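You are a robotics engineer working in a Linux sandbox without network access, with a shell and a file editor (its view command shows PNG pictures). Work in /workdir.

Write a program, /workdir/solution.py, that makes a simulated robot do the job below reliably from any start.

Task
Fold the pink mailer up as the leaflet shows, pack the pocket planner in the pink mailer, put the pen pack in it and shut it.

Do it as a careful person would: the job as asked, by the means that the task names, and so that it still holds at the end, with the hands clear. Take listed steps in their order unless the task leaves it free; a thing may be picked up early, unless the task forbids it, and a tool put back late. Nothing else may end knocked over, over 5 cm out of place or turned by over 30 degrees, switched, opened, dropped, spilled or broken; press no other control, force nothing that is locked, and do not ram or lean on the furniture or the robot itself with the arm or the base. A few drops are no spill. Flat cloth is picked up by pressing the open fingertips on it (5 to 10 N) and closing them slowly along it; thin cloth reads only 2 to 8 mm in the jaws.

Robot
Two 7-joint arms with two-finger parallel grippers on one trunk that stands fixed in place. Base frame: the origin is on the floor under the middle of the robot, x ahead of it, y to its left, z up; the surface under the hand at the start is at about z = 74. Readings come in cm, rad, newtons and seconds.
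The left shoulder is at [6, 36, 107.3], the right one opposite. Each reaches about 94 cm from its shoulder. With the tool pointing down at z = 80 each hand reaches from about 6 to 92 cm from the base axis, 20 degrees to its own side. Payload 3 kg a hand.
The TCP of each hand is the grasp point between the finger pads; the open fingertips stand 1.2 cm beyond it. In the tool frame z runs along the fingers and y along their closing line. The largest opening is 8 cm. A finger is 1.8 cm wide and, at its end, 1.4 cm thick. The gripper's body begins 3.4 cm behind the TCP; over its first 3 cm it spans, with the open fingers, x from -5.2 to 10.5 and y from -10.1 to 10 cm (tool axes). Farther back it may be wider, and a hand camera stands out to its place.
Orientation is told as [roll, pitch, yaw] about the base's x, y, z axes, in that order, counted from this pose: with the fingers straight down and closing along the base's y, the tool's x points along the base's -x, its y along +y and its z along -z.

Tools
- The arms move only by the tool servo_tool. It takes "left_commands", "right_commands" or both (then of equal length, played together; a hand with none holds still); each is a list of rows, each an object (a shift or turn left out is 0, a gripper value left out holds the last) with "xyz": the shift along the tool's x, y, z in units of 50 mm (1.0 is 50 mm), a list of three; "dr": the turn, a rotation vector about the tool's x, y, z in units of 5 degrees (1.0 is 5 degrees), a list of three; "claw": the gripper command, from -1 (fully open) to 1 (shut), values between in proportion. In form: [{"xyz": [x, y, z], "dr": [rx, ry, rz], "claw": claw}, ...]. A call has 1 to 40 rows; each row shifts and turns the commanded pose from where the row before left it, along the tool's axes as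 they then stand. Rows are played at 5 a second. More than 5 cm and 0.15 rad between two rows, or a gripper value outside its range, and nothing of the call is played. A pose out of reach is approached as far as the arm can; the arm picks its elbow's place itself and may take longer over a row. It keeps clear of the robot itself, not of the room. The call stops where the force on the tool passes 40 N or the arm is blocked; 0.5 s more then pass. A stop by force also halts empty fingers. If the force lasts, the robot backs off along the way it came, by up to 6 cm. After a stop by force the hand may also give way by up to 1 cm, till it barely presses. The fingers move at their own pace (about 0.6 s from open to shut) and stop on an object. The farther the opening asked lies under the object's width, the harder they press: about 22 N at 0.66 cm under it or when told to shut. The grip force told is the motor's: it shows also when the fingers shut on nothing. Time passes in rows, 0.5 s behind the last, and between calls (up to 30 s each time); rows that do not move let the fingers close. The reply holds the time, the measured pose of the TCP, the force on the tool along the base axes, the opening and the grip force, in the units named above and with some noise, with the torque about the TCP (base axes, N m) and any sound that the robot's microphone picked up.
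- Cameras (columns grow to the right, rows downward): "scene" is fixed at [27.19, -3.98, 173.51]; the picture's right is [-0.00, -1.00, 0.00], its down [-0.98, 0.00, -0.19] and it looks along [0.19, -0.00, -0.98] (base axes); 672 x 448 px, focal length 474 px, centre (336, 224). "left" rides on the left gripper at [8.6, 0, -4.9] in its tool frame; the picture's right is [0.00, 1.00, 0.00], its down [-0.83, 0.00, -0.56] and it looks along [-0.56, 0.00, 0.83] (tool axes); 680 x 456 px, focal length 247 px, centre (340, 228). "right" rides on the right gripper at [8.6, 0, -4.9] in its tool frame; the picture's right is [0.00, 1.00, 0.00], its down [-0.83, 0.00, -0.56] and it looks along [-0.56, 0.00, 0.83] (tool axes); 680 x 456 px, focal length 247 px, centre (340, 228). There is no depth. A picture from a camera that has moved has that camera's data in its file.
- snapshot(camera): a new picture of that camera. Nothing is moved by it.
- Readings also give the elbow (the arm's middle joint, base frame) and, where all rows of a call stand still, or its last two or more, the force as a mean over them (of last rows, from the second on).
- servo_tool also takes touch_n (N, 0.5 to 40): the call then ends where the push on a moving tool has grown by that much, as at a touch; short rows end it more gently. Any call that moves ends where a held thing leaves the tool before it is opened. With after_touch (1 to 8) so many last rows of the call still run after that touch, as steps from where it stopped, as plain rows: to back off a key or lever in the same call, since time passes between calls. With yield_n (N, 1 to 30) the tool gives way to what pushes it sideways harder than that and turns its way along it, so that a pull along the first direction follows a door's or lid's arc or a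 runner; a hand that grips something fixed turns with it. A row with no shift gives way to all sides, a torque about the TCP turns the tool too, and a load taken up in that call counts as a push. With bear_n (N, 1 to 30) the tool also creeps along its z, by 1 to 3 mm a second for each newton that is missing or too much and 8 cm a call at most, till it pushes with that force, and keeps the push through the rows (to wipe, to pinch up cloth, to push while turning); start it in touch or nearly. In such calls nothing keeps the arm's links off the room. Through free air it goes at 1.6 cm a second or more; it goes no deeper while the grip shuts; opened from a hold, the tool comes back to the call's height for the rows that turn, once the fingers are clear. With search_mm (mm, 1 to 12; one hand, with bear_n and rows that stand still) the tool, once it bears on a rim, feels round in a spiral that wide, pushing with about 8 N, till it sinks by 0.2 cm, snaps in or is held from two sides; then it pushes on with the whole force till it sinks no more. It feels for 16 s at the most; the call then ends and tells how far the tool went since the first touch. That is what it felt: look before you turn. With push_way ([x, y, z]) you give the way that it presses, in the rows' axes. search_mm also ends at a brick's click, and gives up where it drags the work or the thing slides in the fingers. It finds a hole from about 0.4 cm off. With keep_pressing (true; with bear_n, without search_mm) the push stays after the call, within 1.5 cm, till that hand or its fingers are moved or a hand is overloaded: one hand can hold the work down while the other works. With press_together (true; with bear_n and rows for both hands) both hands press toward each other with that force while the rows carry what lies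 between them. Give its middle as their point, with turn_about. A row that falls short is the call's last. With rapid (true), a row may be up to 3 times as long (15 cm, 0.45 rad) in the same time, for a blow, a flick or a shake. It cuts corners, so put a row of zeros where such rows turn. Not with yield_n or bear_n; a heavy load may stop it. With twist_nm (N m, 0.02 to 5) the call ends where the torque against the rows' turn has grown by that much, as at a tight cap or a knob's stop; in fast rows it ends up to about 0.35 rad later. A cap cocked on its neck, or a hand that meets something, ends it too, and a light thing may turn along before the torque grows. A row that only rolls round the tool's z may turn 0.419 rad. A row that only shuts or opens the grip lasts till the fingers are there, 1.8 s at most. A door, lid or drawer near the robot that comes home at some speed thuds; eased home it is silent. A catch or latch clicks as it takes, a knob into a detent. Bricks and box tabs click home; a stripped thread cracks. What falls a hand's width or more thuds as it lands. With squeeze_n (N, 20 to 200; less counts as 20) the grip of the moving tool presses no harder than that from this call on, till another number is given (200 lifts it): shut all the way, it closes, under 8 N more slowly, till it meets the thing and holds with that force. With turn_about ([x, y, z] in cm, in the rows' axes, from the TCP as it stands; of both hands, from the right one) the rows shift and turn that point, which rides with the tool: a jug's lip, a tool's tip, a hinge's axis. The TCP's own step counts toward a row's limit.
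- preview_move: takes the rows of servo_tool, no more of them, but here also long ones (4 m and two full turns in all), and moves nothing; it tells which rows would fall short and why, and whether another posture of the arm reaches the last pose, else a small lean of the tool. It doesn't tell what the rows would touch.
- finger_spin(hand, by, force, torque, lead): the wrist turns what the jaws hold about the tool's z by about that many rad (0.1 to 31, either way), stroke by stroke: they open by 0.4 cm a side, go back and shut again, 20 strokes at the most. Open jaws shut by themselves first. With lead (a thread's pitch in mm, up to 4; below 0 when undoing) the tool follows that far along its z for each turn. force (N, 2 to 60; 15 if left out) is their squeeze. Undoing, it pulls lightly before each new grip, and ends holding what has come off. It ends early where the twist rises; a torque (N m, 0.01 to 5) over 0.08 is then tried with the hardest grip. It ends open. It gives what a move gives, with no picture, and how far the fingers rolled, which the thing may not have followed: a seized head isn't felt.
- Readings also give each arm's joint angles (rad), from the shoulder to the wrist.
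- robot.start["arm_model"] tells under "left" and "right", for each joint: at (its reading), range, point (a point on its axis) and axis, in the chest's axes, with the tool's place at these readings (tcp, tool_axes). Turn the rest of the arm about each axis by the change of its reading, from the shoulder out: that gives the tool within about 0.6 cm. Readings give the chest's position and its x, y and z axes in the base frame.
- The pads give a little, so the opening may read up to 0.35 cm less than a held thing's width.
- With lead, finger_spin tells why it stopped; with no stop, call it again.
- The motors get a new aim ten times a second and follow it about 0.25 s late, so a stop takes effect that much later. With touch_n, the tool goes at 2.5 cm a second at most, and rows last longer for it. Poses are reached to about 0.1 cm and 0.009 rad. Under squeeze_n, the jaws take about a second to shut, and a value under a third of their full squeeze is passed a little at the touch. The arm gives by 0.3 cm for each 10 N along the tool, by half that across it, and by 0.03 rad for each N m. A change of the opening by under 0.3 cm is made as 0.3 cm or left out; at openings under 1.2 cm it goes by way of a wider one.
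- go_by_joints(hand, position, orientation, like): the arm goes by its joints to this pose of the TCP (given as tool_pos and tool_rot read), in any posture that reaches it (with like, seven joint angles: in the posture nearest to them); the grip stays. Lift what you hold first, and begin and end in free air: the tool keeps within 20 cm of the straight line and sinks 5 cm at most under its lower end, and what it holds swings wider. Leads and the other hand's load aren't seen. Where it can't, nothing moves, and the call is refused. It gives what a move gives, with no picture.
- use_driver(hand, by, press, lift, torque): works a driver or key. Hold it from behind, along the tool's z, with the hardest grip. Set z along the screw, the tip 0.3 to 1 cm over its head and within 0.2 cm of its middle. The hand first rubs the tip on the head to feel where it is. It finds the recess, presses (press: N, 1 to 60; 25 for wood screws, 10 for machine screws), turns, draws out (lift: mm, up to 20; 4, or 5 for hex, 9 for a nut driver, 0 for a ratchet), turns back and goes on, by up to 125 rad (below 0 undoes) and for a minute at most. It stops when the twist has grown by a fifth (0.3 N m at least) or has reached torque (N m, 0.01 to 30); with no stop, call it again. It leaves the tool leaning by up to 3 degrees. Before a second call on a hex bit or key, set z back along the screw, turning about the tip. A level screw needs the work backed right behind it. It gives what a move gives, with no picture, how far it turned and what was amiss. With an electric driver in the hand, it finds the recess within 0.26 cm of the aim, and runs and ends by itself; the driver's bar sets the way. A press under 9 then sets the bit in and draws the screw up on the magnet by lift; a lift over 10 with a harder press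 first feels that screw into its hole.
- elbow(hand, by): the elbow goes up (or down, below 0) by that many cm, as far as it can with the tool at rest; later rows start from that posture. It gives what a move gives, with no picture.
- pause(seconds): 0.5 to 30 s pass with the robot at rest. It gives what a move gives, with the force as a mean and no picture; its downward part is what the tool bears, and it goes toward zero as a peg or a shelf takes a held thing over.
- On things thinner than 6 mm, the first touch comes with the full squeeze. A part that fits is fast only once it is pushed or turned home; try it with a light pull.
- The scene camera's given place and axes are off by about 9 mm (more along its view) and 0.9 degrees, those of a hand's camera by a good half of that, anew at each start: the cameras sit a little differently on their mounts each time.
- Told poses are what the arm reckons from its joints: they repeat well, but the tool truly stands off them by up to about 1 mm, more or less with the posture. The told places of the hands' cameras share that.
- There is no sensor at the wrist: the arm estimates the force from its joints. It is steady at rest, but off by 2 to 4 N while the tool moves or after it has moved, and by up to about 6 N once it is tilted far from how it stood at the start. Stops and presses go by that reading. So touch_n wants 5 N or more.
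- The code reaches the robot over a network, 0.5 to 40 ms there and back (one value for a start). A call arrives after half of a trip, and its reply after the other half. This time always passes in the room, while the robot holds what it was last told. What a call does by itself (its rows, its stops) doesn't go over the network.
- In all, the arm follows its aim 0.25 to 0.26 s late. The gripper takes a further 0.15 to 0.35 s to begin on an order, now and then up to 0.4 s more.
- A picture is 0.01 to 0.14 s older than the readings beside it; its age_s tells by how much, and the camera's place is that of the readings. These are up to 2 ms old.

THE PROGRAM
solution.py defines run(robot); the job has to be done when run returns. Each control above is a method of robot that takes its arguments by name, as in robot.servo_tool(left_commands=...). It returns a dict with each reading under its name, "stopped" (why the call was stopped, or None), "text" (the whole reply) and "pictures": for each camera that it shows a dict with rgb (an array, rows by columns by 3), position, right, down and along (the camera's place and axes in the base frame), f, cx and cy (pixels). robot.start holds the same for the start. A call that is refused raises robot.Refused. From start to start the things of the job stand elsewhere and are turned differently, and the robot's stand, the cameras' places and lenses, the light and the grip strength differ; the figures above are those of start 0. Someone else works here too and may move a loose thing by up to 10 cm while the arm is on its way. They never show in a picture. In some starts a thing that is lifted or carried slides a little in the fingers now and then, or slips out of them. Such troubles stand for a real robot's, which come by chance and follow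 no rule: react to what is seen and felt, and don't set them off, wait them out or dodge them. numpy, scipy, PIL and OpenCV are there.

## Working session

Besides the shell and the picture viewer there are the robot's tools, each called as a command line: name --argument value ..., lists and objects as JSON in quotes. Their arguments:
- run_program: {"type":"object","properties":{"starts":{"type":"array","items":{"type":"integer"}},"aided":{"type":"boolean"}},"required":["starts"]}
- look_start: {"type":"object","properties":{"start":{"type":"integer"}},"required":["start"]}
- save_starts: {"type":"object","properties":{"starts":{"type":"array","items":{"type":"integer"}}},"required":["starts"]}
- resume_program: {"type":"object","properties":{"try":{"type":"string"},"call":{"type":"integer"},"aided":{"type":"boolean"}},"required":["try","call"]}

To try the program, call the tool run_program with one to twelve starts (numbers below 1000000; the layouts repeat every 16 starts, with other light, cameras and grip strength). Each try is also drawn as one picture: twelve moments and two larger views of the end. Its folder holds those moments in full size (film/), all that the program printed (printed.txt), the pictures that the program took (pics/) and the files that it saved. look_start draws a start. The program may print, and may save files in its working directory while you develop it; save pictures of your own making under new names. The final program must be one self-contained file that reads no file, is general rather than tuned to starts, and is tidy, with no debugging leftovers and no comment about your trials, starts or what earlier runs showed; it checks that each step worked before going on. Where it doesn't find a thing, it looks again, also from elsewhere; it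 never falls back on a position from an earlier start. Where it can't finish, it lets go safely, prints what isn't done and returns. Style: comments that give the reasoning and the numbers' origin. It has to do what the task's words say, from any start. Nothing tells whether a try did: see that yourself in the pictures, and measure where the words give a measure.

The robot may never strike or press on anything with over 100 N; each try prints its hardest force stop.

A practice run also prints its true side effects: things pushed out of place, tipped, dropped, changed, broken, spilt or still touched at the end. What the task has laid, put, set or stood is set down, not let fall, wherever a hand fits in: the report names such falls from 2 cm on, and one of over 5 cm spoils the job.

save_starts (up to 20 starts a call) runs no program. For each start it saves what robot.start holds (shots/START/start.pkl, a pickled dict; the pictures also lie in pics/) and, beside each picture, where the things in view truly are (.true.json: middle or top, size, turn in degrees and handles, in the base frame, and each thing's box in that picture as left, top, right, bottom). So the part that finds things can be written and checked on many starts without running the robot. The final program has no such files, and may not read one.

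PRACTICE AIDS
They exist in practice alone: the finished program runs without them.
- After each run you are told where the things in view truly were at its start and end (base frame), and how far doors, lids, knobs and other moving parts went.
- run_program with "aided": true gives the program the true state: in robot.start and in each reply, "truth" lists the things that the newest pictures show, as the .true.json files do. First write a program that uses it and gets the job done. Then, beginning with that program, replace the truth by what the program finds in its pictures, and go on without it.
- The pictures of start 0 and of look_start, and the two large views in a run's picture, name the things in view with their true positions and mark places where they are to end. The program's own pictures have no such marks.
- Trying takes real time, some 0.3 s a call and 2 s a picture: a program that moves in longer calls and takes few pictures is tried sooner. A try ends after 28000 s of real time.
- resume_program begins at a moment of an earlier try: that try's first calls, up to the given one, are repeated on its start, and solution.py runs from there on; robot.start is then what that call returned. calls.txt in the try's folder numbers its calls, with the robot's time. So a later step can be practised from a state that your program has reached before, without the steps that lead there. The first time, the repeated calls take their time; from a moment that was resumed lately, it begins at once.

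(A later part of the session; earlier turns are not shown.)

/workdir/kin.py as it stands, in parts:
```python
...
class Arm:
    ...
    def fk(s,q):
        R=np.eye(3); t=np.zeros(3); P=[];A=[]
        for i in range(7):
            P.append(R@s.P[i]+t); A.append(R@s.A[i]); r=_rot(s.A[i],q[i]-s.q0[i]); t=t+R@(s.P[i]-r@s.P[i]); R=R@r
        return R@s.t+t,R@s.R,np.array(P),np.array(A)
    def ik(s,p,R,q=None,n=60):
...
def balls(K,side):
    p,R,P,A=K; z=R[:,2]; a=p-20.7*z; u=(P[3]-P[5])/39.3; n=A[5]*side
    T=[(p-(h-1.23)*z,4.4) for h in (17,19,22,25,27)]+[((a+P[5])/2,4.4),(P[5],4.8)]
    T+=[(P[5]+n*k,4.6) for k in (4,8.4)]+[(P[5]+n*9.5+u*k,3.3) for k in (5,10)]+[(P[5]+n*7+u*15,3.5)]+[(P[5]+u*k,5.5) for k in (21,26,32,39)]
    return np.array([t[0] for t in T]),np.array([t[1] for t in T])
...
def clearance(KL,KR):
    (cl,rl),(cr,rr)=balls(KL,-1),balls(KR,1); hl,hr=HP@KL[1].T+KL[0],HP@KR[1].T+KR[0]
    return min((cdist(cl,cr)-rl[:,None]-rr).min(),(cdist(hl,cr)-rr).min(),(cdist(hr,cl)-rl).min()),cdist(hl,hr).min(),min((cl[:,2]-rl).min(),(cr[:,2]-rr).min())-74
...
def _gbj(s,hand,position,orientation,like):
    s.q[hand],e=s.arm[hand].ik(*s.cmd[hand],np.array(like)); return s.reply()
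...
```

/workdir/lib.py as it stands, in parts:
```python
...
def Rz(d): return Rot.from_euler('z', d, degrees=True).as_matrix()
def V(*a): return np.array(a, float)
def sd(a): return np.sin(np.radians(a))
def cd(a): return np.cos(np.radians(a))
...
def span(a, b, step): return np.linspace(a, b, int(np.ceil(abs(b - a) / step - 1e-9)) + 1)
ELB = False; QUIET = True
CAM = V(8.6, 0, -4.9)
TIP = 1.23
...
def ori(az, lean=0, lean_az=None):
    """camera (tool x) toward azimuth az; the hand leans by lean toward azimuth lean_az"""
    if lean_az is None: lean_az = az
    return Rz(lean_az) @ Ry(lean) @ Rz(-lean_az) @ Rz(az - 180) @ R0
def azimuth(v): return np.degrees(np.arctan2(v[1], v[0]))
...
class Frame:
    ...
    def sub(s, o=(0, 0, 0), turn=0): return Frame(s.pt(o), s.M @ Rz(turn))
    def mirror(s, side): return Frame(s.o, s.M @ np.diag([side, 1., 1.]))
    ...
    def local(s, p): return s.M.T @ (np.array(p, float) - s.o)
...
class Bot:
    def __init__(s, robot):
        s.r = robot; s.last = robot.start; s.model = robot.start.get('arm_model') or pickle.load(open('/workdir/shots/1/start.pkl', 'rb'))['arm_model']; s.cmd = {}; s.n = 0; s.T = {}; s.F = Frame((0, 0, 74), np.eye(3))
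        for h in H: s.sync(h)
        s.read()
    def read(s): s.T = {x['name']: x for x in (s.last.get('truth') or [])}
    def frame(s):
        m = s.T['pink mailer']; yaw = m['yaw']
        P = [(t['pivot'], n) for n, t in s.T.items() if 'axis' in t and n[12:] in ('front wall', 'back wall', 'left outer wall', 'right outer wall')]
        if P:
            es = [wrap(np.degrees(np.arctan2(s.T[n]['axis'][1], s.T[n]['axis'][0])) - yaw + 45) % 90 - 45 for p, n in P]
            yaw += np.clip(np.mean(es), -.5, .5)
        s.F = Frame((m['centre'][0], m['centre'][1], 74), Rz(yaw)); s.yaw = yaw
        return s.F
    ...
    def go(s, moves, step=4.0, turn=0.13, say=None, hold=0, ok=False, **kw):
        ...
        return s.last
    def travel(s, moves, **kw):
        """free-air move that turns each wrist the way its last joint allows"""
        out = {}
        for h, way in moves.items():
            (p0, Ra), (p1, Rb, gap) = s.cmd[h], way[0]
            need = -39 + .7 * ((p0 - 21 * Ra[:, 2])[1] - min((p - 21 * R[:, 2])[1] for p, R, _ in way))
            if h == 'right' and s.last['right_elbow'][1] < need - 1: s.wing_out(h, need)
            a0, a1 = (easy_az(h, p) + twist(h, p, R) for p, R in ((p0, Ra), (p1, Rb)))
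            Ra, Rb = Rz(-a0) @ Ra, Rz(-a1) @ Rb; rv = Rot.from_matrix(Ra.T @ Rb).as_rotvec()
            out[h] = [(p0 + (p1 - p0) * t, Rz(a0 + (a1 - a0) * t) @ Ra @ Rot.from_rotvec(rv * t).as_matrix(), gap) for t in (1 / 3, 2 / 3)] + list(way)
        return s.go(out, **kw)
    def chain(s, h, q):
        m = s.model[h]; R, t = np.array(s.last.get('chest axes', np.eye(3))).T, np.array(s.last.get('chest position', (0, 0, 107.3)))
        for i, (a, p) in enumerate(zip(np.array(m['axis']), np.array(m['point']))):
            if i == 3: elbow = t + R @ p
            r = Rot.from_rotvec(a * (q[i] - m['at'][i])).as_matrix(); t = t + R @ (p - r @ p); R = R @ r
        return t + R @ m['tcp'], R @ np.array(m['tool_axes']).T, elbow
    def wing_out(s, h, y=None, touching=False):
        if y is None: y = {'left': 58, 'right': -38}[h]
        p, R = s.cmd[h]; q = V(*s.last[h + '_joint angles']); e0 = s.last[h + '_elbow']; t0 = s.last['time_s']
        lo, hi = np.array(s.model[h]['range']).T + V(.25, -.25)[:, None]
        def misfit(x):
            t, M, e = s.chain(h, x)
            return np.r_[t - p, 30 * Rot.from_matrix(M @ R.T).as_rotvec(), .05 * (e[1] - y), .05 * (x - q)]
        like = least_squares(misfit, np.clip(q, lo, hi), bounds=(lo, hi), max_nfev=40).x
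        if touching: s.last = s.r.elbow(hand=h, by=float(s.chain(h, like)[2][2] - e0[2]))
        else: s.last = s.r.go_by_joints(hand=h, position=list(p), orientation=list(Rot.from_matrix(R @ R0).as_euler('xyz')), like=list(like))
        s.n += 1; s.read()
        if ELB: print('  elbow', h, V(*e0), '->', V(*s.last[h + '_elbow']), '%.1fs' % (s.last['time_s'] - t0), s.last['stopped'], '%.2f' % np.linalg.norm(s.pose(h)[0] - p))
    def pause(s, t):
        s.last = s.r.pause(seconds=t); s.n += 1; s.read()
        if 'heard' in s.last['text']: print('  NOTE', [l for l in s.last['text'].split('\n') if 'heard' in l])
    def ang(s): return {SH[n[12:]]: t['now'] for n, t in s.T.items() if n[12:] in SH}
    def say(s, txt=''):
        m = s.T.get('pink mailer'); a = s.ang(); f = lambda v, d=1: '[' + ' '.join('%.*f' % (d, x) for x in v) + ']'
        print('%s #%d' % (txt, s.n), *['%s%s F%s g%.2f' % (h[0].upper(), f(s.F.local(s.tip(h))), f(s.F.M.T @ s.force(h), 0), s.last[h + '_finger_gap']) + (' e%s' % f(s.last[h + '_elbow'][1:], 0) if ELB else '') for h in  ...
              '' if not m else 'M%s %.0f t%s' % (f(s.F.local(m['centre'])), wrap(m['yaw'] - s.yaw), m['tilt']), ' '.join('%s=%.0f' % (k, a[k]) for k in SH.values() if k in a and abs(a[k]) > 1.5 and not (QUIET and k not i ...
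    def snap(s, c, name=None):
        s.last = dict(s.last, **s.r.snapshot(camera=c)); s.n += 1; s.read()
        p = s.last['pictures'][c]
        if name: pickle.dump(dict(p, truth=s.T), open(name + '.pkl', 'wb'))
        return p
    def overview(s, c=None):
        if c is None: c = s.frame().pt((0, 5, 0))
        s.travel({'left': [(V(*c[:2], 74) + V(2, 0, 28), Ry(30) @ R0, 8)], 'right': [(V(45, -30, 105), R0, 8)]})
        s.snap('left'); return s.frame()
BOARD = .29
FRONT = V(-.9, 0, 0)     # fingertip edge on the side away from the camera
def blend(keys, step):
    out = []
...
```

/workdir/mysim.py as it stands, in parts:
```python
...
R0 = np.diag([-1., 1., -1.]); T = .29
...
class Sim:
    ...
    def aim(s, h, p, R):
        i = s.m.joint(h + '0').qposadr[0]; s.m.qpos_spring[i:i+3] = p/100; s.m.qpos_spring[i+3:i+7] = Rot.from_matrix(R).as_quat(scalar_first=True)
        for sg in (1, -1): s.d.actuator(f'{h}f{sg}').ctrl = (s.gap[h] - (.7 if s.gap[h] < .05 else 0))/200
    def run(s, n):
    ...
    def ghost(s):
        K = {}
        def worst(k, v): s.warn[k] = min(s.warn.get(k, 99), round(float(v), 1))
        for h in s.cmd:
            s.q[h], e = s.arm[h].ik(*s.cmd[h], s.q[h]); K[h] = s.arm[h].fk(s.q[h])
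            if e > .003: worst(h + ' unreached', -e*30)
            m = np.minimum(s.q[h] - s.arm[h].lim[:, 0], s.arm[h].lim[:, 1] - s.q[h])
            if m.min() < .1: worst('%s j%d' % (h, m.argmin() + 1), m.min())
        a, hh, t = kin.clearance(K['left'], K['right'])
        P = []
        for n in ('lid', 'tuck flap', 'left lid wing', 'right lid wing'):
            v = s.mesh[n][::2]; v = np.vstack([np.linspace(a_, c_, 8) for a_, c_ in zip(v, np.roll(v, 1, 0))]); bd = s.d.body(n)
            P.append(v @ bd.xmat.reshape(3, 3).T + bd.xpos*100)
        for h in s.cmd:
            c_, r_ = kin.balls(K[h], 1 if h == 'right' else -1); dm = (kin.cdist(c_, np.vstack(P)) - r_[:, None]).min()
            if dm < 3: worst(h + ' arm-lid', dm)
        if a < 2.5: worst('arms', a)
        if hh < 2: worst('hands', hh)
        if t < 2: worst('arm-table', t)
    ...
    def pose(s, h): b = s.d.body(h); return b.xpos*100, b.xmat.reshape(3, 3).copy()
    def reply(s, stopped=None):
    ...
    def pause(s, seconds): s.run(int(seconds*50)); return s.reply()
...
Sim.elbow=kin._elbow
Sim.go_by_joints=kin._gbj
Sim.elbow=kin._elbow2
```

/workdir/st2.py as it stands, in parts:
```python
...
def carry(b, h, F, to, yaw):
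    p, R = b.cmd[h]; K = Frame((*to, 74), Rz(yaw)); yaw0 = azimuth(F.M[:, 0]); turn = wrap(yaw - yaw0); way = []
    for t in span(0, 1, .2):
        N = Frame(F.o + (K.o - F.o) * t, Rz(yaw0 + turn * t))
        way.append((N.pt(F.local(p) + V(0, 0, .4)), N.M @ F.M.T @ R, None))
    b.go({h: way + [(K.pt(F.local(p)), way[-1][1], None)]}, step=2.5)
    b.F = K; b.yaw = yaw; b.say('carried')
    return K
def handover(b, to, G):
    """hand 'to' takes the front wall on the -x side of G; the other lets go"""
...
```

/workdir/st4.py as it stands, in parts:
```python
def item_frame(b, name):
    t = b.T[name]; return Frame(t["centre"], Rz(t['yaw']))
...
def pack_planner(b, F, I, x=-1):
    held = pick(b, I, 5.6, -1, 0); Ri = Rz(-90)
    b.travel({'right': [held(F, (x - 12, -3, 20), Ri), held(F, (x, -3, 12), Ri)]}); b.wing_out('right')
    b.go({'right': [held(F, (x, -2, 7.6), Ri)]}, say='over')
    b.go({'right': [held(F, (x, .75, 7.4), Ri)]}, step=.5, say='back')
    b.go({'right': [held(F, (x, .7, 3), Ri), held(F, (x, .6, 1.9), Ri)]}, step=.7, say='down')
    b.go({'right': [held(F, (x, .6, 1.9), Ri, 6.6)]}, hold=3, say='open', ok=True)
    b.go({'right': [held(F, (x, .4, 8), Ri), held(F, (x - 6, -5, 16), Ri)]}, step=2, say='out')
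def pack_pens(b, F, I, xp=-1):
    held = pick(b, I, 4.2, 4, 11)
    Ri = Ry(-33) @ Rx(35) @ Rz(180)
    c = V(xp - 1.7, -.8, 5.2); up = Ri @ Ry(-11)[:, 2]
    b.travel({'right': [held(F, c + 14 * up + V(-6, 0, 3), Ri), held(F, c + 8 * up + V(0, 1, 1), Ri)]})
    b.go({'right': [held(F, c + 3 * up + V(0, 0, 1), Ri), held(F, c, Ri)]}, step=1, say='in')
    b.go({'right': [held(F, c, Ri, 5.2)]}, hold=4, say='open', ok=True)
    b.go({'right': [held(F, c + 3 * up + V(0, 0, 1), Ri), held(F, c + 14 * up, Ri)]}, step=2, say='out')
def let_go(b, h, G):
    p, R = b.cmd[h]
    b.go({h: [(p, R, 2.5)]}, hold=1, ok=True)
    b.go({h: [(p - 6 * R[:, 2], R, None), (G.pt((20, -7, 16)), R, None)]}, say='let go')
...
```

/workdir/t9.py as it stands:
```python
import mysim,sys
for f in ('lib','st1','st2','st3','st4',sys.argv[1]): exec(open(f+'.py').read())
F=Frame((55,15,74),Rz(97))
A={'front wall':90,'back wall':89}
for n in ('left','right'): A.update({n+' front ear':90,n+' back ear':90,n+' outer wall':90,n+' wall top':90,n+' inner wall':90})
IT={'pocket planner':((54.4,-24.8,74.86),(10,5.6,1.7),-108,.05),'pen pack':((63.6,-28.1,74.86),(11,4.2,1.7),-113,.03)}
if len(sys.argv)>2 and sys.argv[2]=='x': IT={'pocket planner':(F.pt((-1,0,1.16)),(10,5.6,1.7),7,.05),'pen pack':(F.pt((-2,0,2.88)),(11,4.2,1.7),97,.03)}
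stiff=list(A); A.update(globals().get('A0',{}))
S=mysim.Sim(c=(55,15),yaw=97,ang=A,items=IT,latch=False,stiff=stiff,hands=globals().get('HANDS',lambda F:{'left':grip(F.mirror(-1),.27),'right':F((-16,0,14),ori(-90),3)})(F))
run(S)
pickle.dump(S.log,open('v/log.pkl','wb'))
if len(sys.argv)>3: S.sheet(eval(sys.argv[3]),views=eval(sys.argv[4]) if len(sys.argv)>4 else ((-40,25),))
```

```bash
cd /workdir; cat > e30.py <<'E'
def main(b):
    F = b.F = Frame((55, 15, 74), Rz(97)); b.yaw = 97
    b.travel({'right': [(V(58, -26, 100), ori(-90, 25), 8)]}); b.snap('right')
    I, J = item_frame(b, 'pocket planner'), item_frame(b, 'pen pack')
    handover(b, 'right', F); b.go({'left': [(V(50, 42, 100), ori(100), 8)]})
    F = carry(b, 'right', F, (55, 5), 35)
    let_go(b, 'right', F.mirror(-1)); b.snap('right'); F = b.frame(); print(F.o, b.yaw)
    pack_planner(b, F, I); b.snap('right'); F = b.frame()
    print(F.local(b.T['pocket planner']['centre']), b.T['pocket planner']['yaw'] - b.yaw)
    pack_pens(b, F, J, F.local(b.T['pocket planner']['centre'])[0]); b.snap('right'); b.say()
    for n in ('pocket planner', 'pen pack'): print(n, F.local(b.T[n]['centre']), b.T[n]['yaw'] - b.yaw, b.T[n]['tilt'])
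E
python t9.py e30 | grep NOTE; cat lib.py st1.py st2.py st3.py st4.py e30.py > solution.py
```

```text
  NOTE 2  WARN {left arm-lid 1.6}
  NOTE 4  WARN {left arm-lid 1.6}
  NOTE 6  WARN {left arm-lid 1.6, right arm-lid 1.5}
  NOTE 7  WARN {left arm-lid 1.6, right arm-lid 1.5}
  NOTE 8  WARN {left arm-lid 1.6, right arm-lid 1.5}
  NOTE 9  WARN {right arm-lid 1.5}
  NOTE 10  WARN {right arm-lid 1.5}
  NOTE 11  WARN {right arm-lid 1.7}
  NOTE 19  WARN {right j1 0.0}
  NOTE 22  WARN {right arm-lid 2.4}
  NOTE 23  WARN {right arm-lid 2.1}
  NOTE 24  WARN {right arm-lid 2.3}
  NOTE 25  WARN {right arm-lid 2.3}
  NOTE 34  WARN {right j1 0.0}
  NOTE 35  WARN {right j1 0.0}
  NOTE 36  WARN {right j1 0.0}
```

resume_program --try "067_start1" --call 152 --aided true

```text
start 1: the program ran to its end; ended at 417 s after 15 calls; force stops 1, the hardest at 40 N; side effects: none; picture: runs/069_start1/film.png
truly, at the start (base frame, cm): pink mailer middle [54.0, 7.7, 74.1], turned 6.0 degrees; pocket planner middle [54.4, -24.8, 75.2], turned -108.0 degrees; pink mailer inside top [54.0, 8.1, 74.3], turned 6.0 degrees; pen pack middle [63.6, -28.1, 75.2], turned -113.0 degrees; pink mailer back wall middle [53.1, 16.1, 74.1], turned to -0.0 degrees (shut 90.0, open 0.0); pink mailer lid middle [52.2, 24.2, 74.1], turned to -0.0 degrees (shut 90.0, open 0.0); pink mailer left back ear middle [42.3, 14.7, 74.1], turned to 0.0 degrees (shut 90.0, open 0.0); pink mailer right back ear middle [63.9, 17.1, 74.1], turned to 0.0 degrees (shut 90.0, open 0.0); pink mailer left lid wing middle [42.4, 23.2, 74.1], turned to 0.0 degrees (shut 90.0, open 0.0); pink mailer right lid wing middle [62.0, 25.3, 74.1], turned to 0.0 degrees (shut 90.0, open 0.0); pink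 mailer left outer wall middle [42.3, 6.4, 74.1], turned to -0.0 degrees (shut 90.0, open 0.0); pink mailer tuck flap middle [51.3, 32.0, 74.1], turned to -0.0 degrees (shut 90.0, open 0.0); pink mailer right outer wall middle [65.8, 9.1, 74.1], turned to -0.0 degrees (shut 90.0, open 0.0); pink mailer left wall top middle [39.0, 6.1, 74.1], turned to 0.0 degrees (shut 90.0, open 0.0); pink mailer front wall middle [54.9, -0.5, 74.1], turned to 0.0 degrees (shut 90.0, open 0.0); pink mailer right wall top middle [69.0, 9.4, 74.1], turned to 0.0 degrees (shut 90.0, open 0.0)
truly, at the end (base frame, cm): pink mailer middle [54.8, 4.9, 74.1], turned 35.0 degrees; pocket planner middle [54.4, -24.8, 75.2], turned -108.0 degrees; pen pack middle [63.6, -28.1, 75.2], turned -113.0 degrees; order tray middle [58.9, -26.4, 74.5], turned -110.0 degrees; pink mailer left wall top middle [47.8, 0.0, 80.1], turned to 87.5 degrees (shut 90.0, open 0.0); pink mailer left outer wall middle [47.6, -0.1, 77.1], turned to 89.5 degrees (shut 90.0, open 0.0); pink mailer left lid wing middle [43.5, 3.9, 85.3], turned to -3.9 degrees (shut 90.0, open 0.0); pink mailer front wall middle [57.9, 0.5, 77.1], turned to 89.8 degrees (shut 90.0, open 0.0); pink mailer lid middle [51.6, 9.5, 85.3], turned to -0.2 degrees (shut 90.0, open 0.0); pink mailer back wall middle [51.7, 9.4, 77.1], turned to 89.4 degrees (shut 90.0, open 0.0); pink mailer right lid wing middle [59.7, 15.2, 85.3], turned to -1.1 degrees (shut 90.0, open 0.0); pink mailer right wall top middle [61.8, 9.8, 80.0], turned to 90.5 degrees (shut 90.0, open 0.0); pink mailer right inner wall middle [61.5, 9.6, 77.1], turned to 88.8 degrees (shut 90.0, open 0.0); pink mailer right outer wall middle [62.1, 10.0, 77.1], turned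 to 89.5 degrees (shut 90.0, open 0.0)
truly, parts that move: pink mailer back wall turns from 90 (shut) to 0 (open) degrees: -0 at the start, -0 to 89.4 on the way, 89.4 at the end; pink mailer lid turns from 90 (shut) to 0 (open) degrees: -0 at the start, -0.2 to -0 on the way, -0.2 at the end; pink mailer left back ear turns from 90 (shut) to 0 (open) degrees: 0 at the start, 0 to 0 on the way, 0 at the end; pink mailer right back ear turns from 90 (shut) to 0 (open) degrees: 0 at the start, 0 to 89.5 on the way, 89.5 at the end; pink mailer left lid wing turns from 90 (shut) to 0 (open) degrees: 0 at the start, -3.9 to 0 on the way, -3.9 at the end; pink mailer right lid wing turns from 90 (shut) to 0 (open) degrees: 0 at the start, -1.1 to 0 on the way, -1.1 at the end; pink mailer left outer wall turns from 90 (shut) to 0 (open) degrees: -0 at the start, -0 to 89.5 on the way, 89.5 at the end; pink mailer tuck flap turns from 90 (shut) to 0 (open) degrees: -0 at the start, -0 to 1.2 on the way, 1.2 at the end
handed #9 L[17.5 -5.0 14.9] F[-1 -0 -3] g2.48 R[-5.0 -5.4 3.3] F[-0 1 -2] g0.27 M[0.0 0.1 0.2] 0 t0 lW=-4
carried #11 L[17.1 33.3 24.8] F[0 -2 -1] g7.98 R[-5.1 -5.4 3.4] F[-0 1 -1] g0.27 M[-0.2 0.1 0.2] 0 t0 lW=-4
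let go #13 L[17.1 33.2 24.8] F[0 -2 -1] g7.98 R[-19.5 -7.0 14.9] F[0 -0 -2] g2.48 M[-0.2 0.0 0.1] 0 t0 lW=-4
[54.8  4.9 74. ] 34.804011752713215
  NOTE 15 the right forearm leant on something, up to 147 N hardest press of base, trunk or arm so far: 77 N STOP stopped in row 6 (right hand): the force on the tool passed its limit at 40 N (the readings are from
FAIL #15 L[17.3 33.3 24.8] F[-0 -1 -0] g7.98 R[-18.7 -15.7 12.5] F[-1 0 -0] g7.85 M[0.0 0.0 0.1] 0 t0 lW=-4
[[-2.018, 0.616, 1.929, 2.466, -0.679, 1.035, -1.026], [-1.127, 0.532, 1.351, 2.564, -0.946, 0.515, 0.007]]
```

```bash
cd /workdir; sed -n 62,101p kin.py; python - <<'E'
import kin,numpy as np
np.set_printoptions(precision=2,suppress=True)
for h in('left','right'):
    A=kin.Arm(h); print(A.lim.T, A.q0); 
print(A.fk(np.array([-1.127, 0.532, 1.351, 2.564, -0.946, 0.515, 0.007]))[2])
E
tail -4 runs/069_start1/calls.txt | cut -c1-400
```

```text
            a,hh,t=clearance(K['left'],K['right']); s.worst('a',a); s.worst('h',hh)
            if t<3: s.worst('t',t)
        return s.reply()
    def pause(s,seconds): return s.reply()
    def snapshot(s,camera): return s.reply()
    def take(s): w,s.w=s.w,{}; return ' '.join('%s%s'%(k,':%g'%v) for k,v in w.items())

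def reach(A,h,p,R):
    import lib
    q=A.q0; p0,Ra=A.fk(q)[:2]; a0,a1=(lib.easy_az(h,p_)+lib.twist(h,p_,R_) for p_,R_ in ((p0,Ra),(p,R))); Ra,Rb=lib.Rz(-a0)@Ra,lib.Rz(-a1)@R; rv=Rot.from_matrix(Ra.T@Rb).as_rotvec()
    for t in np.linspace(0,1,8)[1:]: q,e=A.ik(p0+(p-p0)*t,lib.Rz(a0+(a1-a0)*t)@Ra@Rot.from_rotvec(rv*t).as_matrix(),q)
    return q

def family(A,p,R,q,n=14,d=.12):
    """postures for one pose, along the self-motion"""
    out=[]
    for sg in (-1,1):
        r=q.copy(); prev=None; L=[]
        for i in range(n):
            t,Rc,P,Ax=A.fk(r); J=np.vstack([np.cross(Ax,t-P).T/30,Ax.T]); v=np.linalg.svd(J)[2][-1]
            v=v*np.sign(v@prev if prev is not None else sg*v[0]); prev=v
            r,e=A.ik(p,R,np.clip(r+d*v*2,*A.lim.T))
            if e>.003: break
            L.append(r.copy())
        out+= L[::-1]+[q] if sg<0 else L
    return out
def lidpts(F,B,L=0,T=0):
    import lib
    d=lambda a: np.array([0,lib.cd(a),lib.sd(a)]); h=np.array([0,5.4,.15])+5.9*d(B); t=h+10.48*d(B+L); P=[]
    for x in np.linspace(-1,1,7):
        P+=[t+(7.25*x,0,0)+s*d(B+L+T) for s in (0,2,4)]+[t+(6*x,0,0)+5.3*d(B+L+T)]+[h+(12.68*x,0,0)+s*d(B+L) for s in (4.6,8.1)]
    return np.array([F.pt(p) for p in P])

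def top(A,p,R,q):
    fam=family(A,p,R,q,16,.1)
    return max(fam,key=lambda r:A.fk(r)[2][3][2])
def _elbow(s,hand,by):
    s.q[hand]=top(s.arm[hand],*s.cmd[hand],s.q[hand]); return s.reply()
Ghost.elbow=_elbow

[[-2.86 -1.73 -2.86  0.55 -2.86 -0.58 -3.65]
 [ 2.86  1.73  2.86  3.04  2.86  3.12  2.08]] [ 0.3  -0.04  0.08  2.31  0.    0.87  0.38]
[[-2.86 -1.73 -2.86  0.55 -2.86 -0.58 -3.65]
 [ 2.86  1.73  2.86  3.04  2.86  3.12  2.08]] [ 0.04 -0.27  0.06  2.37  0.02  1.05  0.1 ]
[[  6.   -36.   107.3 ]
 [  6.   -36.   107.3 ]
 [ 12.89 -50.48 134.53]
 [ 20.82 -48.42 133.62]
 [ 41.62 -28.8  106.69]
 [ 41.62 -28.8  106.69]
 [ 47.27 -20.12  97.5 ]]
164 409.7 s servo_tool
165 412.0 s servo_tool
166 412.0 s snapshot
167 416.6 s servo_tool
```

```bash
cd /workdir; cp lib.py lib2.py; python - <<'E'
s=open('lib.py').read()
a=s.index("    def travel(s"); c=s.index("    def pause(s")
new='''    def chain(s, h, q):
        m = s.model[h]; R, t = np.array(s.last.get('chest axes', np.eye(3))).T, np.array(s.last.get('chest position', (0, 0, 107.3)))
        turns = Rot.from_rotvec(np.array(m['axis']) * (q - m['at'])[:, None]).as_matrix()
        for i, (r, p) in enumerate(zip(turns, np.array(m['point']))):
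            if i == 3: elbow = t + R @ p
            t = t + R @ (p - r @ p); R = R @ r
        return t + R @ m['tcp'], R @ np.array(m['tool_axes']).T, elbow
    def posture(s, h, p, R, elbow=None, near=None):
        lo, hi = np.array(s.model[h]['range']).T; mid, half = (lo + hi) / 2, (hi - lo) / 2
        def misfit(x):
            t, M, e = s.chain(h, x)
            wish = .5 * (x - near) if near is not None else .3 * x[2] if elbow is None else .04 * (e[1] - elbow)
            return np.r_[2 * (t - p), 60 * Rot.from_matrix(M @ R.T).as_rotvec(), wish, ((x - mid) / half) ** 9, .3 * max(0, RIGHT_ELBOW - e[1]), .05 * x[[0, 2, 4]]]
        az = np.radians(azimuth(p - 20 * R[:, 2] - V(6, 36 if h == 'left' else -36, 0)))
        seeds = [near] if near is not None else [V(az, .5, 0, 1.9, 0, 1, j) for j in (-2.5, -.8, .9)]
        fit = min((least_squares(misfit, np.clip(x, lo + .1, hi - .1), bounds=(lo + .05, hi - .05), max_nfev=40, ftol=1e-4) for x in seeds), key=lambda r: r.cost)
        if np.abs(fit.fun[:6]).max() > 1: print('  NOTE poor posture', h, fit.fun[:6])
        return fit.x
    def by_joints(s, h, p, R, like):
        q, p0 = V(*s.last[h + '_joint angles']), s.cmd[h][0]
        t, M, _ = s.chain(h, (q + like) / 2); off = t - (p0 + p) / 2; d = p - p0
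        off -= d * (off @ d) / (d @ d + 25)
        if np.linalg.norm(off) > 3.5:
            s.by_joints(h, t - off, M, s.posture(h, t - off, M, near=(q + like) / 2))
            return s.by_joints(h, p, R, like)
        s.last = s.r.go_by_joints(hand=h, position=list(p), orientation=list(Rot.from_matrix(R @ R0).as_euler('xyz')), like=list(like)); s.n += 1; s.read()
        s.cmd[h] = (p, R)
        if ELB or s.last['stopped'] or np.abs(like - s.last[h + '_joint angles']).max() > .25 or s.last['text'].startswith(' WARN') or s.last['text'].startswith('touch'): print('  JOINTS', s.n, h, like, V(*s.last[h + '_joint angles']), V(*s.last[h + '_elbow']), s.last['stopped'], '%.2f' % np.linalg.norm(s.pose(h)[0] - p), s.last['text'] if len(s.last['text']) < 200 else '')
        if s.last['stopped']: raise Fail
    def travel(s, moves, out=False, **kw):
        for h, way in moves.items():
            p, R, _ = way[0]
            s.by_joints(h, p, R, s.posture(h, p, R, OUT[h] if out else None))
        if any(len(w) > 1 or (w[0][2] is not None and abs(w[0][2] - s.last[h + '_finger_gap']) > .2) for h, w in moves.items()): s.go(moves, **kw)
    def wing_out(s, h, touching=True):
        like = s.posture(h, *s.cmd[h], OUT[h])
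        s.last = s.r.elbow(hand=h, by=float(s.chain(h, like)[2][2] - s.last[h + '_elbow'][2])); s.n += 1; s.read()
'''
s=s[:a]+new+s[c:]
s=s.replace("CAM = V(","OUT = {'left': 58, 'right': -38}; RIGHT_ELBOW = -39\nCAM = V(")
s=s.replace("""        s.read()
        if say is not None""","""        s.read()
        if s.last['right_elbow'][1] < -41.5 and 'right' in W: print('  ELBOW', s.n, V(*s.last['right_elbow']))
        if say is not None""")
open('lib.py','w').write(s)
import re
for f in('st2','st3','st4'):
    s=open(f+'.py').read()
    s=re.sub(r"\}\); b\.wing_out\([a-z']+\)","}, out=True)",s)
    open(f+'.py','w').write(s)
s=open('mysim.py').read()
s=s.replace("Sim.go_by_joints=kin._gbj\n",'''def _gbj(s, hand, position, orientation, like):
    A = s.arm[hand]; p, R = np.array(position), Rot.from_euler('xyz', orientation).as_matrix() @ R0
    q1, e = A.ik(p, R, np.array(like)); q0 = s.q[hand].copy()
    if e > .003: s.warn['gbj unreached'] = round(e*30, 1)
    n = int(max(abs(q1 - q0))/.02) + 5
    for t in np.linspace(0, 1, n):
        s.q[hand] = q0 + (q1 - q0)*t; s.cmd[hand] = A.fk(s.q[hand])[:2]; s.aim(hand, *s.cmd[hand]); s.run(2)
        if int(t*n) % 5 == 0: s.ghost()
    s.cmd[hand] = (p, R); s.aim(hand, p, R); s.run(15)
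    return s.reply()
Sim.go_by_joints=_gbj
''')
s=s.replace("        a, hh, t = kin.clearance(K['left'], K['right'])\n","        a, hh, t = kin.clearance(K['left'], K['right'])\n        if K['right'][2][3][1] < -41: worst('elbow', K['right'][2][3][1])\n")
s=s.replace("c_, r_ = kin.balls(K[h], 1 if h == 'right' else -1); dm","c_, r_ = kin.balls(K[h], 1 if h == 'right' else -1); c_, r_ = c_[5:], r_[5:]; dm").replace("if dm < 3:","if dm < 2:")
open('mysim.py','w').write(s)
E
grep -n wing_out st*.py | cut -c1-120; time python t9.py e30 | cut -c1-200
```

```text
st3.py:44:    if h == 'right': b.wing_out(h, touching=True)
  JOINTS 1 right [ 0.08  0.03  0.    2.25  0.57  0.91 -1.86] [ 0.08  0.03  0.    2.25  0.57  0.91 -1.86] [ 15.2  -35.26 138.63] None 0.02  WARN {left arm-lid 1.6}
  NOTE 2  WARN {left arm-lid 1.6}
  JOINTS 4 right [-0.09  0.3   0.48  2.01  0.18  0.89 -1.42] [-0.09  0.3   0.48  2.01  0.18  0.89 -1.42] [ 22.66 -33.67 135.3 ] None 0.00  WARN {left arm-lid 1.6}
  JOINTS 5 right [-0.26  0.75  0.93  1.82 -0.27  0.67 -1.03] [-0.26  0.75  0.93  1.82 -0.27  0.67 -1.03] [ 32.03 -36.23 127.02] None 0.01  WARN {left arm-lid 1.6}
  NOTE 6  WARN {left arm-lid 1.6}
  NOTE 7  WARN {left arm-lid 1.6, right arm-lid 1.9}
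  NOTE 8  WARN {left arm-lid 1.6, right arm-lid 1.9}
  NOTE 9  WARN {left arm-lid 1.6, right arm-lid 1.9}
  NOTE 10  WARN {right arm-lid 1.9}
handed #10 L[17.5 -5.0 14.9] F[0 0 0] g2.50 R[-5.0 -5.4 3.4] F[0 -0 0] g0.28 M[0.0 -0.0 0.1] -0 t0 
  NOTE 11  WARN {right arm-lid 1.9}
carried #12 L[17.1 33.2 24.8] F[0 -0 0] g8.00 R[-5.0 -5.4 3.4] F[-0 -0 0] g0.29 M[0.0 -0.0 0.1] -0 t0 
let go #14 L[17.1 33.2 24.8] F[-0 0 0] g8.00 R[-19.5 -7.0 14.9] F[-0 -0 0] g2.50 M[0.0 -0.0 0.1] -0 t0 
[55.01  5.   74.  ] 34.96846871844169
gripped #19 L[17.1 33.2 24.8] F[0 -0 0] g8.00 R[-18.4 -24.8 0.8] F[-0 -0 1] g5.60 M[-0.0 -0.0 0.1] 0 t0 
lifted #20 L[17.1 33.2 24.8] F[0 -0 0] g8.00 R[-18.4 -24.8 20.7] F[-0 -0 -0] g5.60 M[-0.0 -0.0 0.1] 0 t0 
over #24 L[17.1 33.2 24.8] F[-0 0 0] g8.00 R[-1.0 -3.0 7.5] F[0 0 -1] g5.60 M[-0.0 -0.0 0.1] 0 t0 
back #25 L[17.1 33.2 24.8] F[-0 0 0] g8.00 R[-1.0 -0.3 7.3] F[0 -0 -0] g5.60 M[-0.1 0.1 0.1] -1 t0 
down #26 L[17.1 33.2 24.8] F[0 -0 0] g8.00 R[-1.0 -0.4 1.8] F[0 -0 -0] g5.60 M[-0.1 0.2 0.1] -1 t0 
open #27 L[17.1 33.2 24.8] F[0 -0 0] g8.00 R[-1.0 -0.4 1.8] F[0 -0 0] g6.60 M[-0.1 0.2 0.1] -1 t0 
out #28 L[17.1 33.2 24.8] F[0 -0 0] g8.00 R[-7.0 -6.0 15.9] F[-0 -0 0] g6.60 M[-0.1 0.2 0.1] -1 t0 
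[-0.92  0.14  1.15] -90.96348128364536
gripped #33 L[16.8 33.2 24.8] F[-0 0 0] g8.00 R[-8.1 -30.2 1.8] F[-2 6 27] g1.88 M[0.0 -0.0 0.1] -0 t0 
lifted #34 L[16.8 33.2 24.8] F[0 -0 0] g8.00 R[-8.0 -30.4 20.7] F[-0 0 0] g-0.14 M[0.0 -0.0 0.1] -0 t0 
in #37 L[16.8 33.2 24.8] F[0 -0 0] g8.00 R[0.8 -0.7 7.3] F[0 0 -0] g-0.14 M[0.0 -0.0 0.1] -0 t0 
open #38 L[16.8 33.2 24.8] F[0 -0 0] g8.00 R[0.8 -0.7 7.3] F[0 -0 -0] g5.20 M[0.0 -0.0 0.1] -0 t0 
out #39 L[16.8 33.2 24.8] F[-0 0 0] g8.00 R[-3.1 -8.6 18.2] F[-0 -0 0] g5.20 M[0.0 -0.0 0.1] -0 t0 
 #40 L[16.8 33.2 24.8] F[-0 0 0] g8.00 R[-3.1 -8.6 18.2] F[-0 -0 0] g5.20 M[0.0 -0.0 0.1] -0 t0 
pocket planner [-0.92  0.14  1.15] -90.9664832035345 0
pen pack [-11.96 -33.34   0.85] -162.57669518720155 0
real	0m7.746s
user	0m7.701s
sys	0m0.104s
```

```bash
cd /workdir; cat lib.py st1.py st2.py st3.py st4.py e30.py > solution.py
```

```text
(no output)
```

resume_program --try "067_start1" --call 152 --aided true

```text
start 1: the program ran to its end; ended at 459 s after 42 calls; force stops 0; side effects: none; picture: runs/070_start1/film.png
truly, at the start (base frame, cm): pink mailer middle [54.0, 7.7, 74.1], turned 6.0 degrees; pocket planner middle [54.4, -24.8, 75.2], turned -108.0 degrees; pink mailer inside top [54.0, 8.1, 74.3], turned 6.0 degrees; pen pack middle [63.6, -28.1, 75.2], turned -113.0 degrees; pink mailer back wall middle [53.1, 16.1, 74.1], turned to -0.0 degrees (shut 90.0, open 0.0); pink mailer lid middle [52.2, 24.2, 74.1], turned to -0.0 degrees (shut 90.0, open 0.0); pink mailer left back ear middle [42.3, 14.7, 74.1], turned to 0.0 degrees (shut 90.0, open 0.0); pink mailer right back ear middle [63.9, 17.1, 74.1], turned to 0.0 degrees (shut 90.0, open 0.0); pink mailer left lid wing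 middle [42.4, 23.2, 74.1], turned to 0.0 degrees (shut 90.0, open 0.0); pink mailer right lid wing middle [62.0, 25.3, 74.1], turned to 0.0 degrees (shut 90.0, open 0.0); pink mailer left outer wall middle [42.3, 6.4, 74.1], turned to -0.0 degrees (shut 90.0, open 0.0); pink mailer tuck flap middle [51.3, 32.0, 74.1], turned to -0.0 degrees (shut 90.0, open 0.0); pink mailer right outer wall middle [65.8, 9.1, 74.1], turned to -0.0 degrees (shut 90.0, open 0.0); pink mailer left wall top middle [39.0, 6.1, 74.1], turned to 0.0 degrees (shut 90.0, open 0.0); pink mailer front wall middle [54.9, -0.5, 74.1], turned to 0.0 degrees (shut 90.0, open 0.0); pink mailer right wall top middle [69.0, 9.4, 74.1], turned to 0.0 degrees (shut 90.0, open 0.0)
truly, at the end (base frame, cm): pink mailer middle [53.9, 4.8, 74.1], turned 33.0 degrees; pocket planner middle [53.0, 4.3, 75.1], turned -57.0 degrees; pink mailer inside top [53.7, 5.1, 74.3], turned 33.0 degrees; pen pack middle [52.4, 3.4, 76.8], turned -140.0 degrees; pink mailer tuck flap middle [50.9, 9.4, 93.1], turned to 1.2 degrees (shut 90.0, open 0.0); pink mailer front wall middle [56.8, 0.2, 77.1], turned to 89.9 degrees (shut 90.0, open 0.0); pink mailer lid middle [50.9, 9.4, 85.3], turned to -0.1 degrees (shut 90.0, open 0.0); pink mailer left wall top middle [46.7, 0.2, 80.1], turned to 87.5 degrees (shut 90.0, open 0.0); pink mailer left front ear middle [48.3, -2.4, 77.0], turned to 89.5 degrees (shut 90.0, open 0.0); pink mailer left lid wing middle [42.5, 4.2, 85.3], turned to -3.9 degrees (shut 90.0, open 0.0); pink mailer left inner wall middle [47.0, 0.4, 77.2], turned to 91.8 degrees (shut 90.0, open 0.0); pink mailer right wall top middle [61.1, 9.3, 80.0], turned to 90.5 degrees (shut 90.0, open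 0.0); pink mailer left outer wall middle [46.4, 0.0, 77.1], turned to 89.5 degrees (shut 90.0, open 0.0); pink mailer right lid wing middle [59.2, 14.7, 85.3], turned to -1.1 degrees (shut 90.0, open 0.0); pink mailer right inner wall middle [60.8, 9.1, 77.1], turned to 88.8 degrees (shut 90.0, open 0.0); pink mailer right outer wall middle [61.4, 9.5, 77.1], turned to 89.5 degrees (shut 90.0, open 0.0)
truly, parts that move: pink mailer back wall turns from 90 (shut) to 0 (open) degrees: -0 at the start, -0 to 89.4 on the way, 89.4 at the end; pink mailer lid turns from 90 (shut) to 0 (open) degrees: -0 at the start, -0.2 to -0 on the way, -0.1 at the end; pink mailer left back ear turns from 90 (shut) to 0 (open) degrees: 0 at the start, 0 to 0 on the way, 0 at the end; pink mailer right back ear turns from 90 (shut) to 0 (open) degrees: 0 at the start, 0 to 89.5 on the way, 89.5 at the end; pink mailer left lid wing turns from 90 (shut) to 0 (open) degrees: 0 at the start, -3.9 to 0 on the way, -3.9 at the end; pink mailer right lid wing turns from 90 (shut) to 0 (open) degrees: 0 at the start, -1.1 to 0 on the way, -1.1 at the end; pink mailer left outer wall turns from 90 (shut) to 0 (open) degrees: -0 at the start, -0 to 89.5 on the way, 89.5 at the end; pink mailer tuck flap turns from 90 (shut) to 0 (open) degrees: -0 at the start, -0 to 1.2 on the way, 1.2 at the end
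handed #11 L[17.5 -5.0 14.9] F[-1 2 -1] g2.48 R[-4.9 -5.4 3.4] F[1 -1 -2] g0.27 M[0.0 0.0 0.2] 0 t0 lW=-4
carried #13 L[17.2 33.2 24.8] F[1 1 0] g7.98 R[-5.0 -5.4 3.4] F[0 1 -1] g0.27 M[-0.1 0.1 0.2] 0 t0 lW=-4
let go #15 L[17.1 33.2 24.8] F[1 -0 -0] g7.98 R[-19.5 -7.0 14.8] F[1 1 0] g2.48 M[-0.1 0.1 0.1] 0 t0 lW=-4
[54.9  5.  74. ] 35.27242144859838
gripped #20 L[17.4 33.1 24.8] F[1 -0 -1] g7.98 R[-18.4 -24.6 1.1] F[-1 -1 -0] g5.54 M[0.0 0.0 0.1] -0 t0 lW=-4
lifted #21 L[17.4 33.1 24.8] F[-0 -1 -0] g7.98 R[-18.4 -24.6 21.1] F[-1 1 -2] g5.54 M[0.0 0.0 0.1] -0 t0 lW=-4
over #25 L[17.4 33.1 24.7] F[-0 0 -0] g7.98 R[-1.0 -3.0 7.5] F[-2 0 -1] g5.54 M[0.0 0.0 0.1] -0 t0 lW=-4
back #26 L[17.4 33.1 24.8] F[-1 0 -0] g7.98 R[-1.1 -0.3 7.4] F[-1 -0 -1] g5.54 M[-0.1 0.4 0.1] -0 t0 lW=-4
down #27 L[17.4 33.1 24.8] F[-1 0 -0] g7.98 R[-1.0 -0.4 1.9] F[-1 0 1] g5.54 M[-0.1 0.4 0.1] -0 t0 lW=-4
open #28 L[17.4 33.1 24.8] F[-1 0 -0] g7.98 R[-1.0 -0.4 1.8] F[-1 0 2] g6.66 M[-0.1 0.4 0.1] -0 t0 lW=-4
out #29 L[17.4 33.1 24.7] F[-0 -1 0] g7.98 R[-7.0 -6.0 15.9] F[-1 -0 0] g6.66 M[-0.1 0.4 0.1] -0 t0 lW=-4
[-0.97  0.19  1.1 ] -89.80401175271322
gripped #35 L[17.2 32.8 24.8] F[-0 -1 -0] g7.98 R[-8.3 -30.4 1.1] F[-1 1 -1] g4.05 M[0.0 0.0 0.1] 0 t0 
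lifted #36 L[17.2 32.8 24.8] F[-1 -1 -1] g7.98 R[-8.3 -30.4 21.1] F[-0 0 -0] g4.05 M[0.0 0.0 0.1] 0 t0 lW=-4
in #39 L[17.2 32.8 24.8] F[-1 -0 -1] g7.98 R[0.7 -0.7 7.4] F[0 -2 1] g4.05 M[-0.9 -0.0 0.1] -2 t0 lW=-4
open #40 L[17.2 32.8 24.8] F[-0 -0 -1] g7.98 R[0.7 -0.7 7.3] F[1 -1 -2] g5.17 M[-0.9 -0.0 0.1] -2 t0 lW=-4
out #41 L[17.2 32.8 24.8] F[-1 -0 -1] g7.98 R[-3.2 -8.6 18.2] F[0 -1 -2] g5.17 M[-0.9 -0.0 0.1] -2 t0 lW=-4
 #42 L[17.2 32.8 24.8] F[-1 -0 -1] g7.98 R[-3.2 -8.6 18.2] F[0 -1 -2] g5.17 M[-0.9 -0.0 0.1] -2 t0 lW=-4
pocket planner [-1.88  0.09  1.1 ] -91.80401175271322 0
pen pack [-2.89 -0.3   2.8 ] -174.80401175271322 0
```

```bash
cd /workdir; ls runs/070_start1/pics | tail; tail -3 runs/070_start1/calls.txt; python - <<'E'
import cv2,glob,numpy as np
f=sorted(glob.glob('/workdir/runs/070_start1/pics/*right.png'))[-2:]
cv2.imwrite('/workdir/v/a.png',np.hstack([cv2.imread(x) for x in f]))
E
```

```text
194_right.json
194_right.png
198_right.json
198_right.png
211_right.json
211_right.png
226_right.json
226_right.png
239_right.json
239_right.png
192 457.2 s servo_tool
193 459.3 s servo_tool
194 459.3 s snapshot
```

View /workdir/v/a.png

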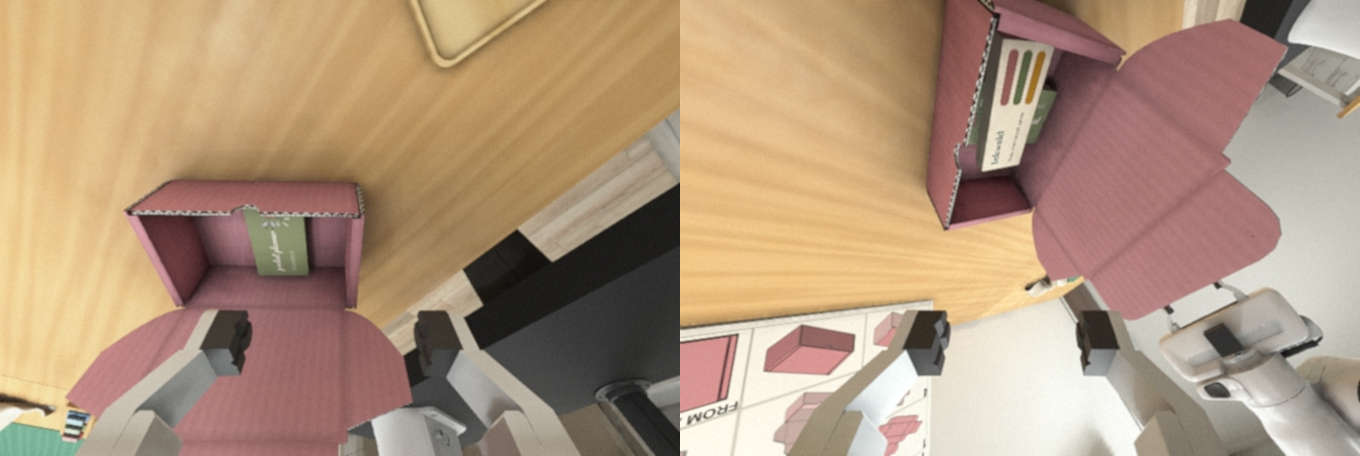

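```bash
cd /workdir; cat >> st4.py <<'E'
def on_lid(L, r, off=0): return V(0, 5.4 - r * sd(L) + off * cd(L), 6.05 + r * cd(L) + off * sd(L))
def lay_lid_back(b, h, G, to=-90, r=12.3):
    def at(L, up=0): return G(on_lid(L, r, -.145) + V(3, 0, up), ori(-90), 0, FRONT)
    b.travel({h: [at(8, 8)]}, out=True)
    b.go({h: [at(8)]})
    for a, c in ((0, -20), (-25, -45), (-50, to)): b.go({h: [at(L) for L in span(a, c, 7.5)]}, say='lid %d' % c)
    b.pause(3)
    b.go({h: [at(L) for L in span(to, -30, 7.5)] + [at(-30, 7)]}, say='lid free')
E
cat > e31.py <<'E'
def main(b):
    F = b.F = Frame((55, 15, 74), Rz(97)); b.yaw = 97; G = F.mirror(-1)
    F = carry(b, 'left', F, (55, 10), 90); G = F.mirror(-1)
    lay_lid_back(b, 'right', G); b.snap('left'); b.say()
    b.pause(10); b.snap('left'); b.say()
E
python t9.py e31 | cut -c1-200 | grep -v "left arm-lid 1.[4-9]}"; cat lib.py st1.py st2.py st3.py st4.py e31.py > solution.py
```

```text
  NOTE 1  WARN {left arm-lid 1.6, arms 2.5}
carried #1 L[5.0 -5.4 3.4] F[0 -0 -0] g0.29 R[-10.9 -1.9 14.0] F[-0 -0 0] g3.00 M[-0.0 -0.0 0.1] 0 t0 
  JOINTS 2 right [-0.17  0.56  1.08  1.79 -0.54  1.13 -2.05] [-0.17  0.56  1.08  1.79 -0.54  1.13 -2.05] [ 26.93 -32.23 132.09] None 0.03  WARN {left arm-lid 1.5, arms -2.9}
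  NOTE 3  WARN {left arm-lid 1.5, arms -2.3}
  NOTE 4  WARN {left arm-lid 1.5, arms -3.3}
  NOTE 5 touch {right mid1|tuck flap  0.6, right mid-1|tuck flap  0} WARN {left arm-lid 1.5, arms -3.4}
lid -20 #5 L[5.0 -5.4 3.4] F[-0 0 0] g0.29 R[-3.0 8.6 17.7] F[0 -0 0] g-0.14 M[-0.0 -0.0 0.2] 0 t0 L=-17 T=-2
  NOTE 6  WARN {arms 0.9}
lid -45 #6 L[5.0 -5.4 3.4] F[-0 0 0] g0.28 R[-3.0 13.1 14.9] F[0 0 1] g-0.14 M[-0.0 0.0 0.2] -0 t0 L=-41 T=-3
lid -90 #7 L[5.0 -5.4 3.4] F[0 -0 1] g0.29 R[-3.0 16.8 6.2] F[-0 1 1] g-0.14 M[0.0 -0.0 0.2] 0 t0 L=-87
  NOTE 9  WARN {arms -1.3}
lid free #9 L[5.0 -5.4 3.4] F[0 -0 -0] g0.29 R[-3.0 10.5 23.8] F[0 -0 0] g-0.14 M[-0.0 -0.0 0.1] 0 t0 L=-51
 #10 L[5.0 -5.4 3.4] F[0 -0 -0] g0.29 R[-3.0 10.5 23.8] F[0 -0 0] g-0.14 M[-0.0 -0.0 0.1] 0 t0 L=-51
 #12 L[5.0 -5.4 3.4] F[-0 -0 -0] g0.29 R[-3.0 10.5 23.8] F[0 -0 0] g-0.14 M[-0.0 -0.0 0.1] 0 t0 L=-51
```

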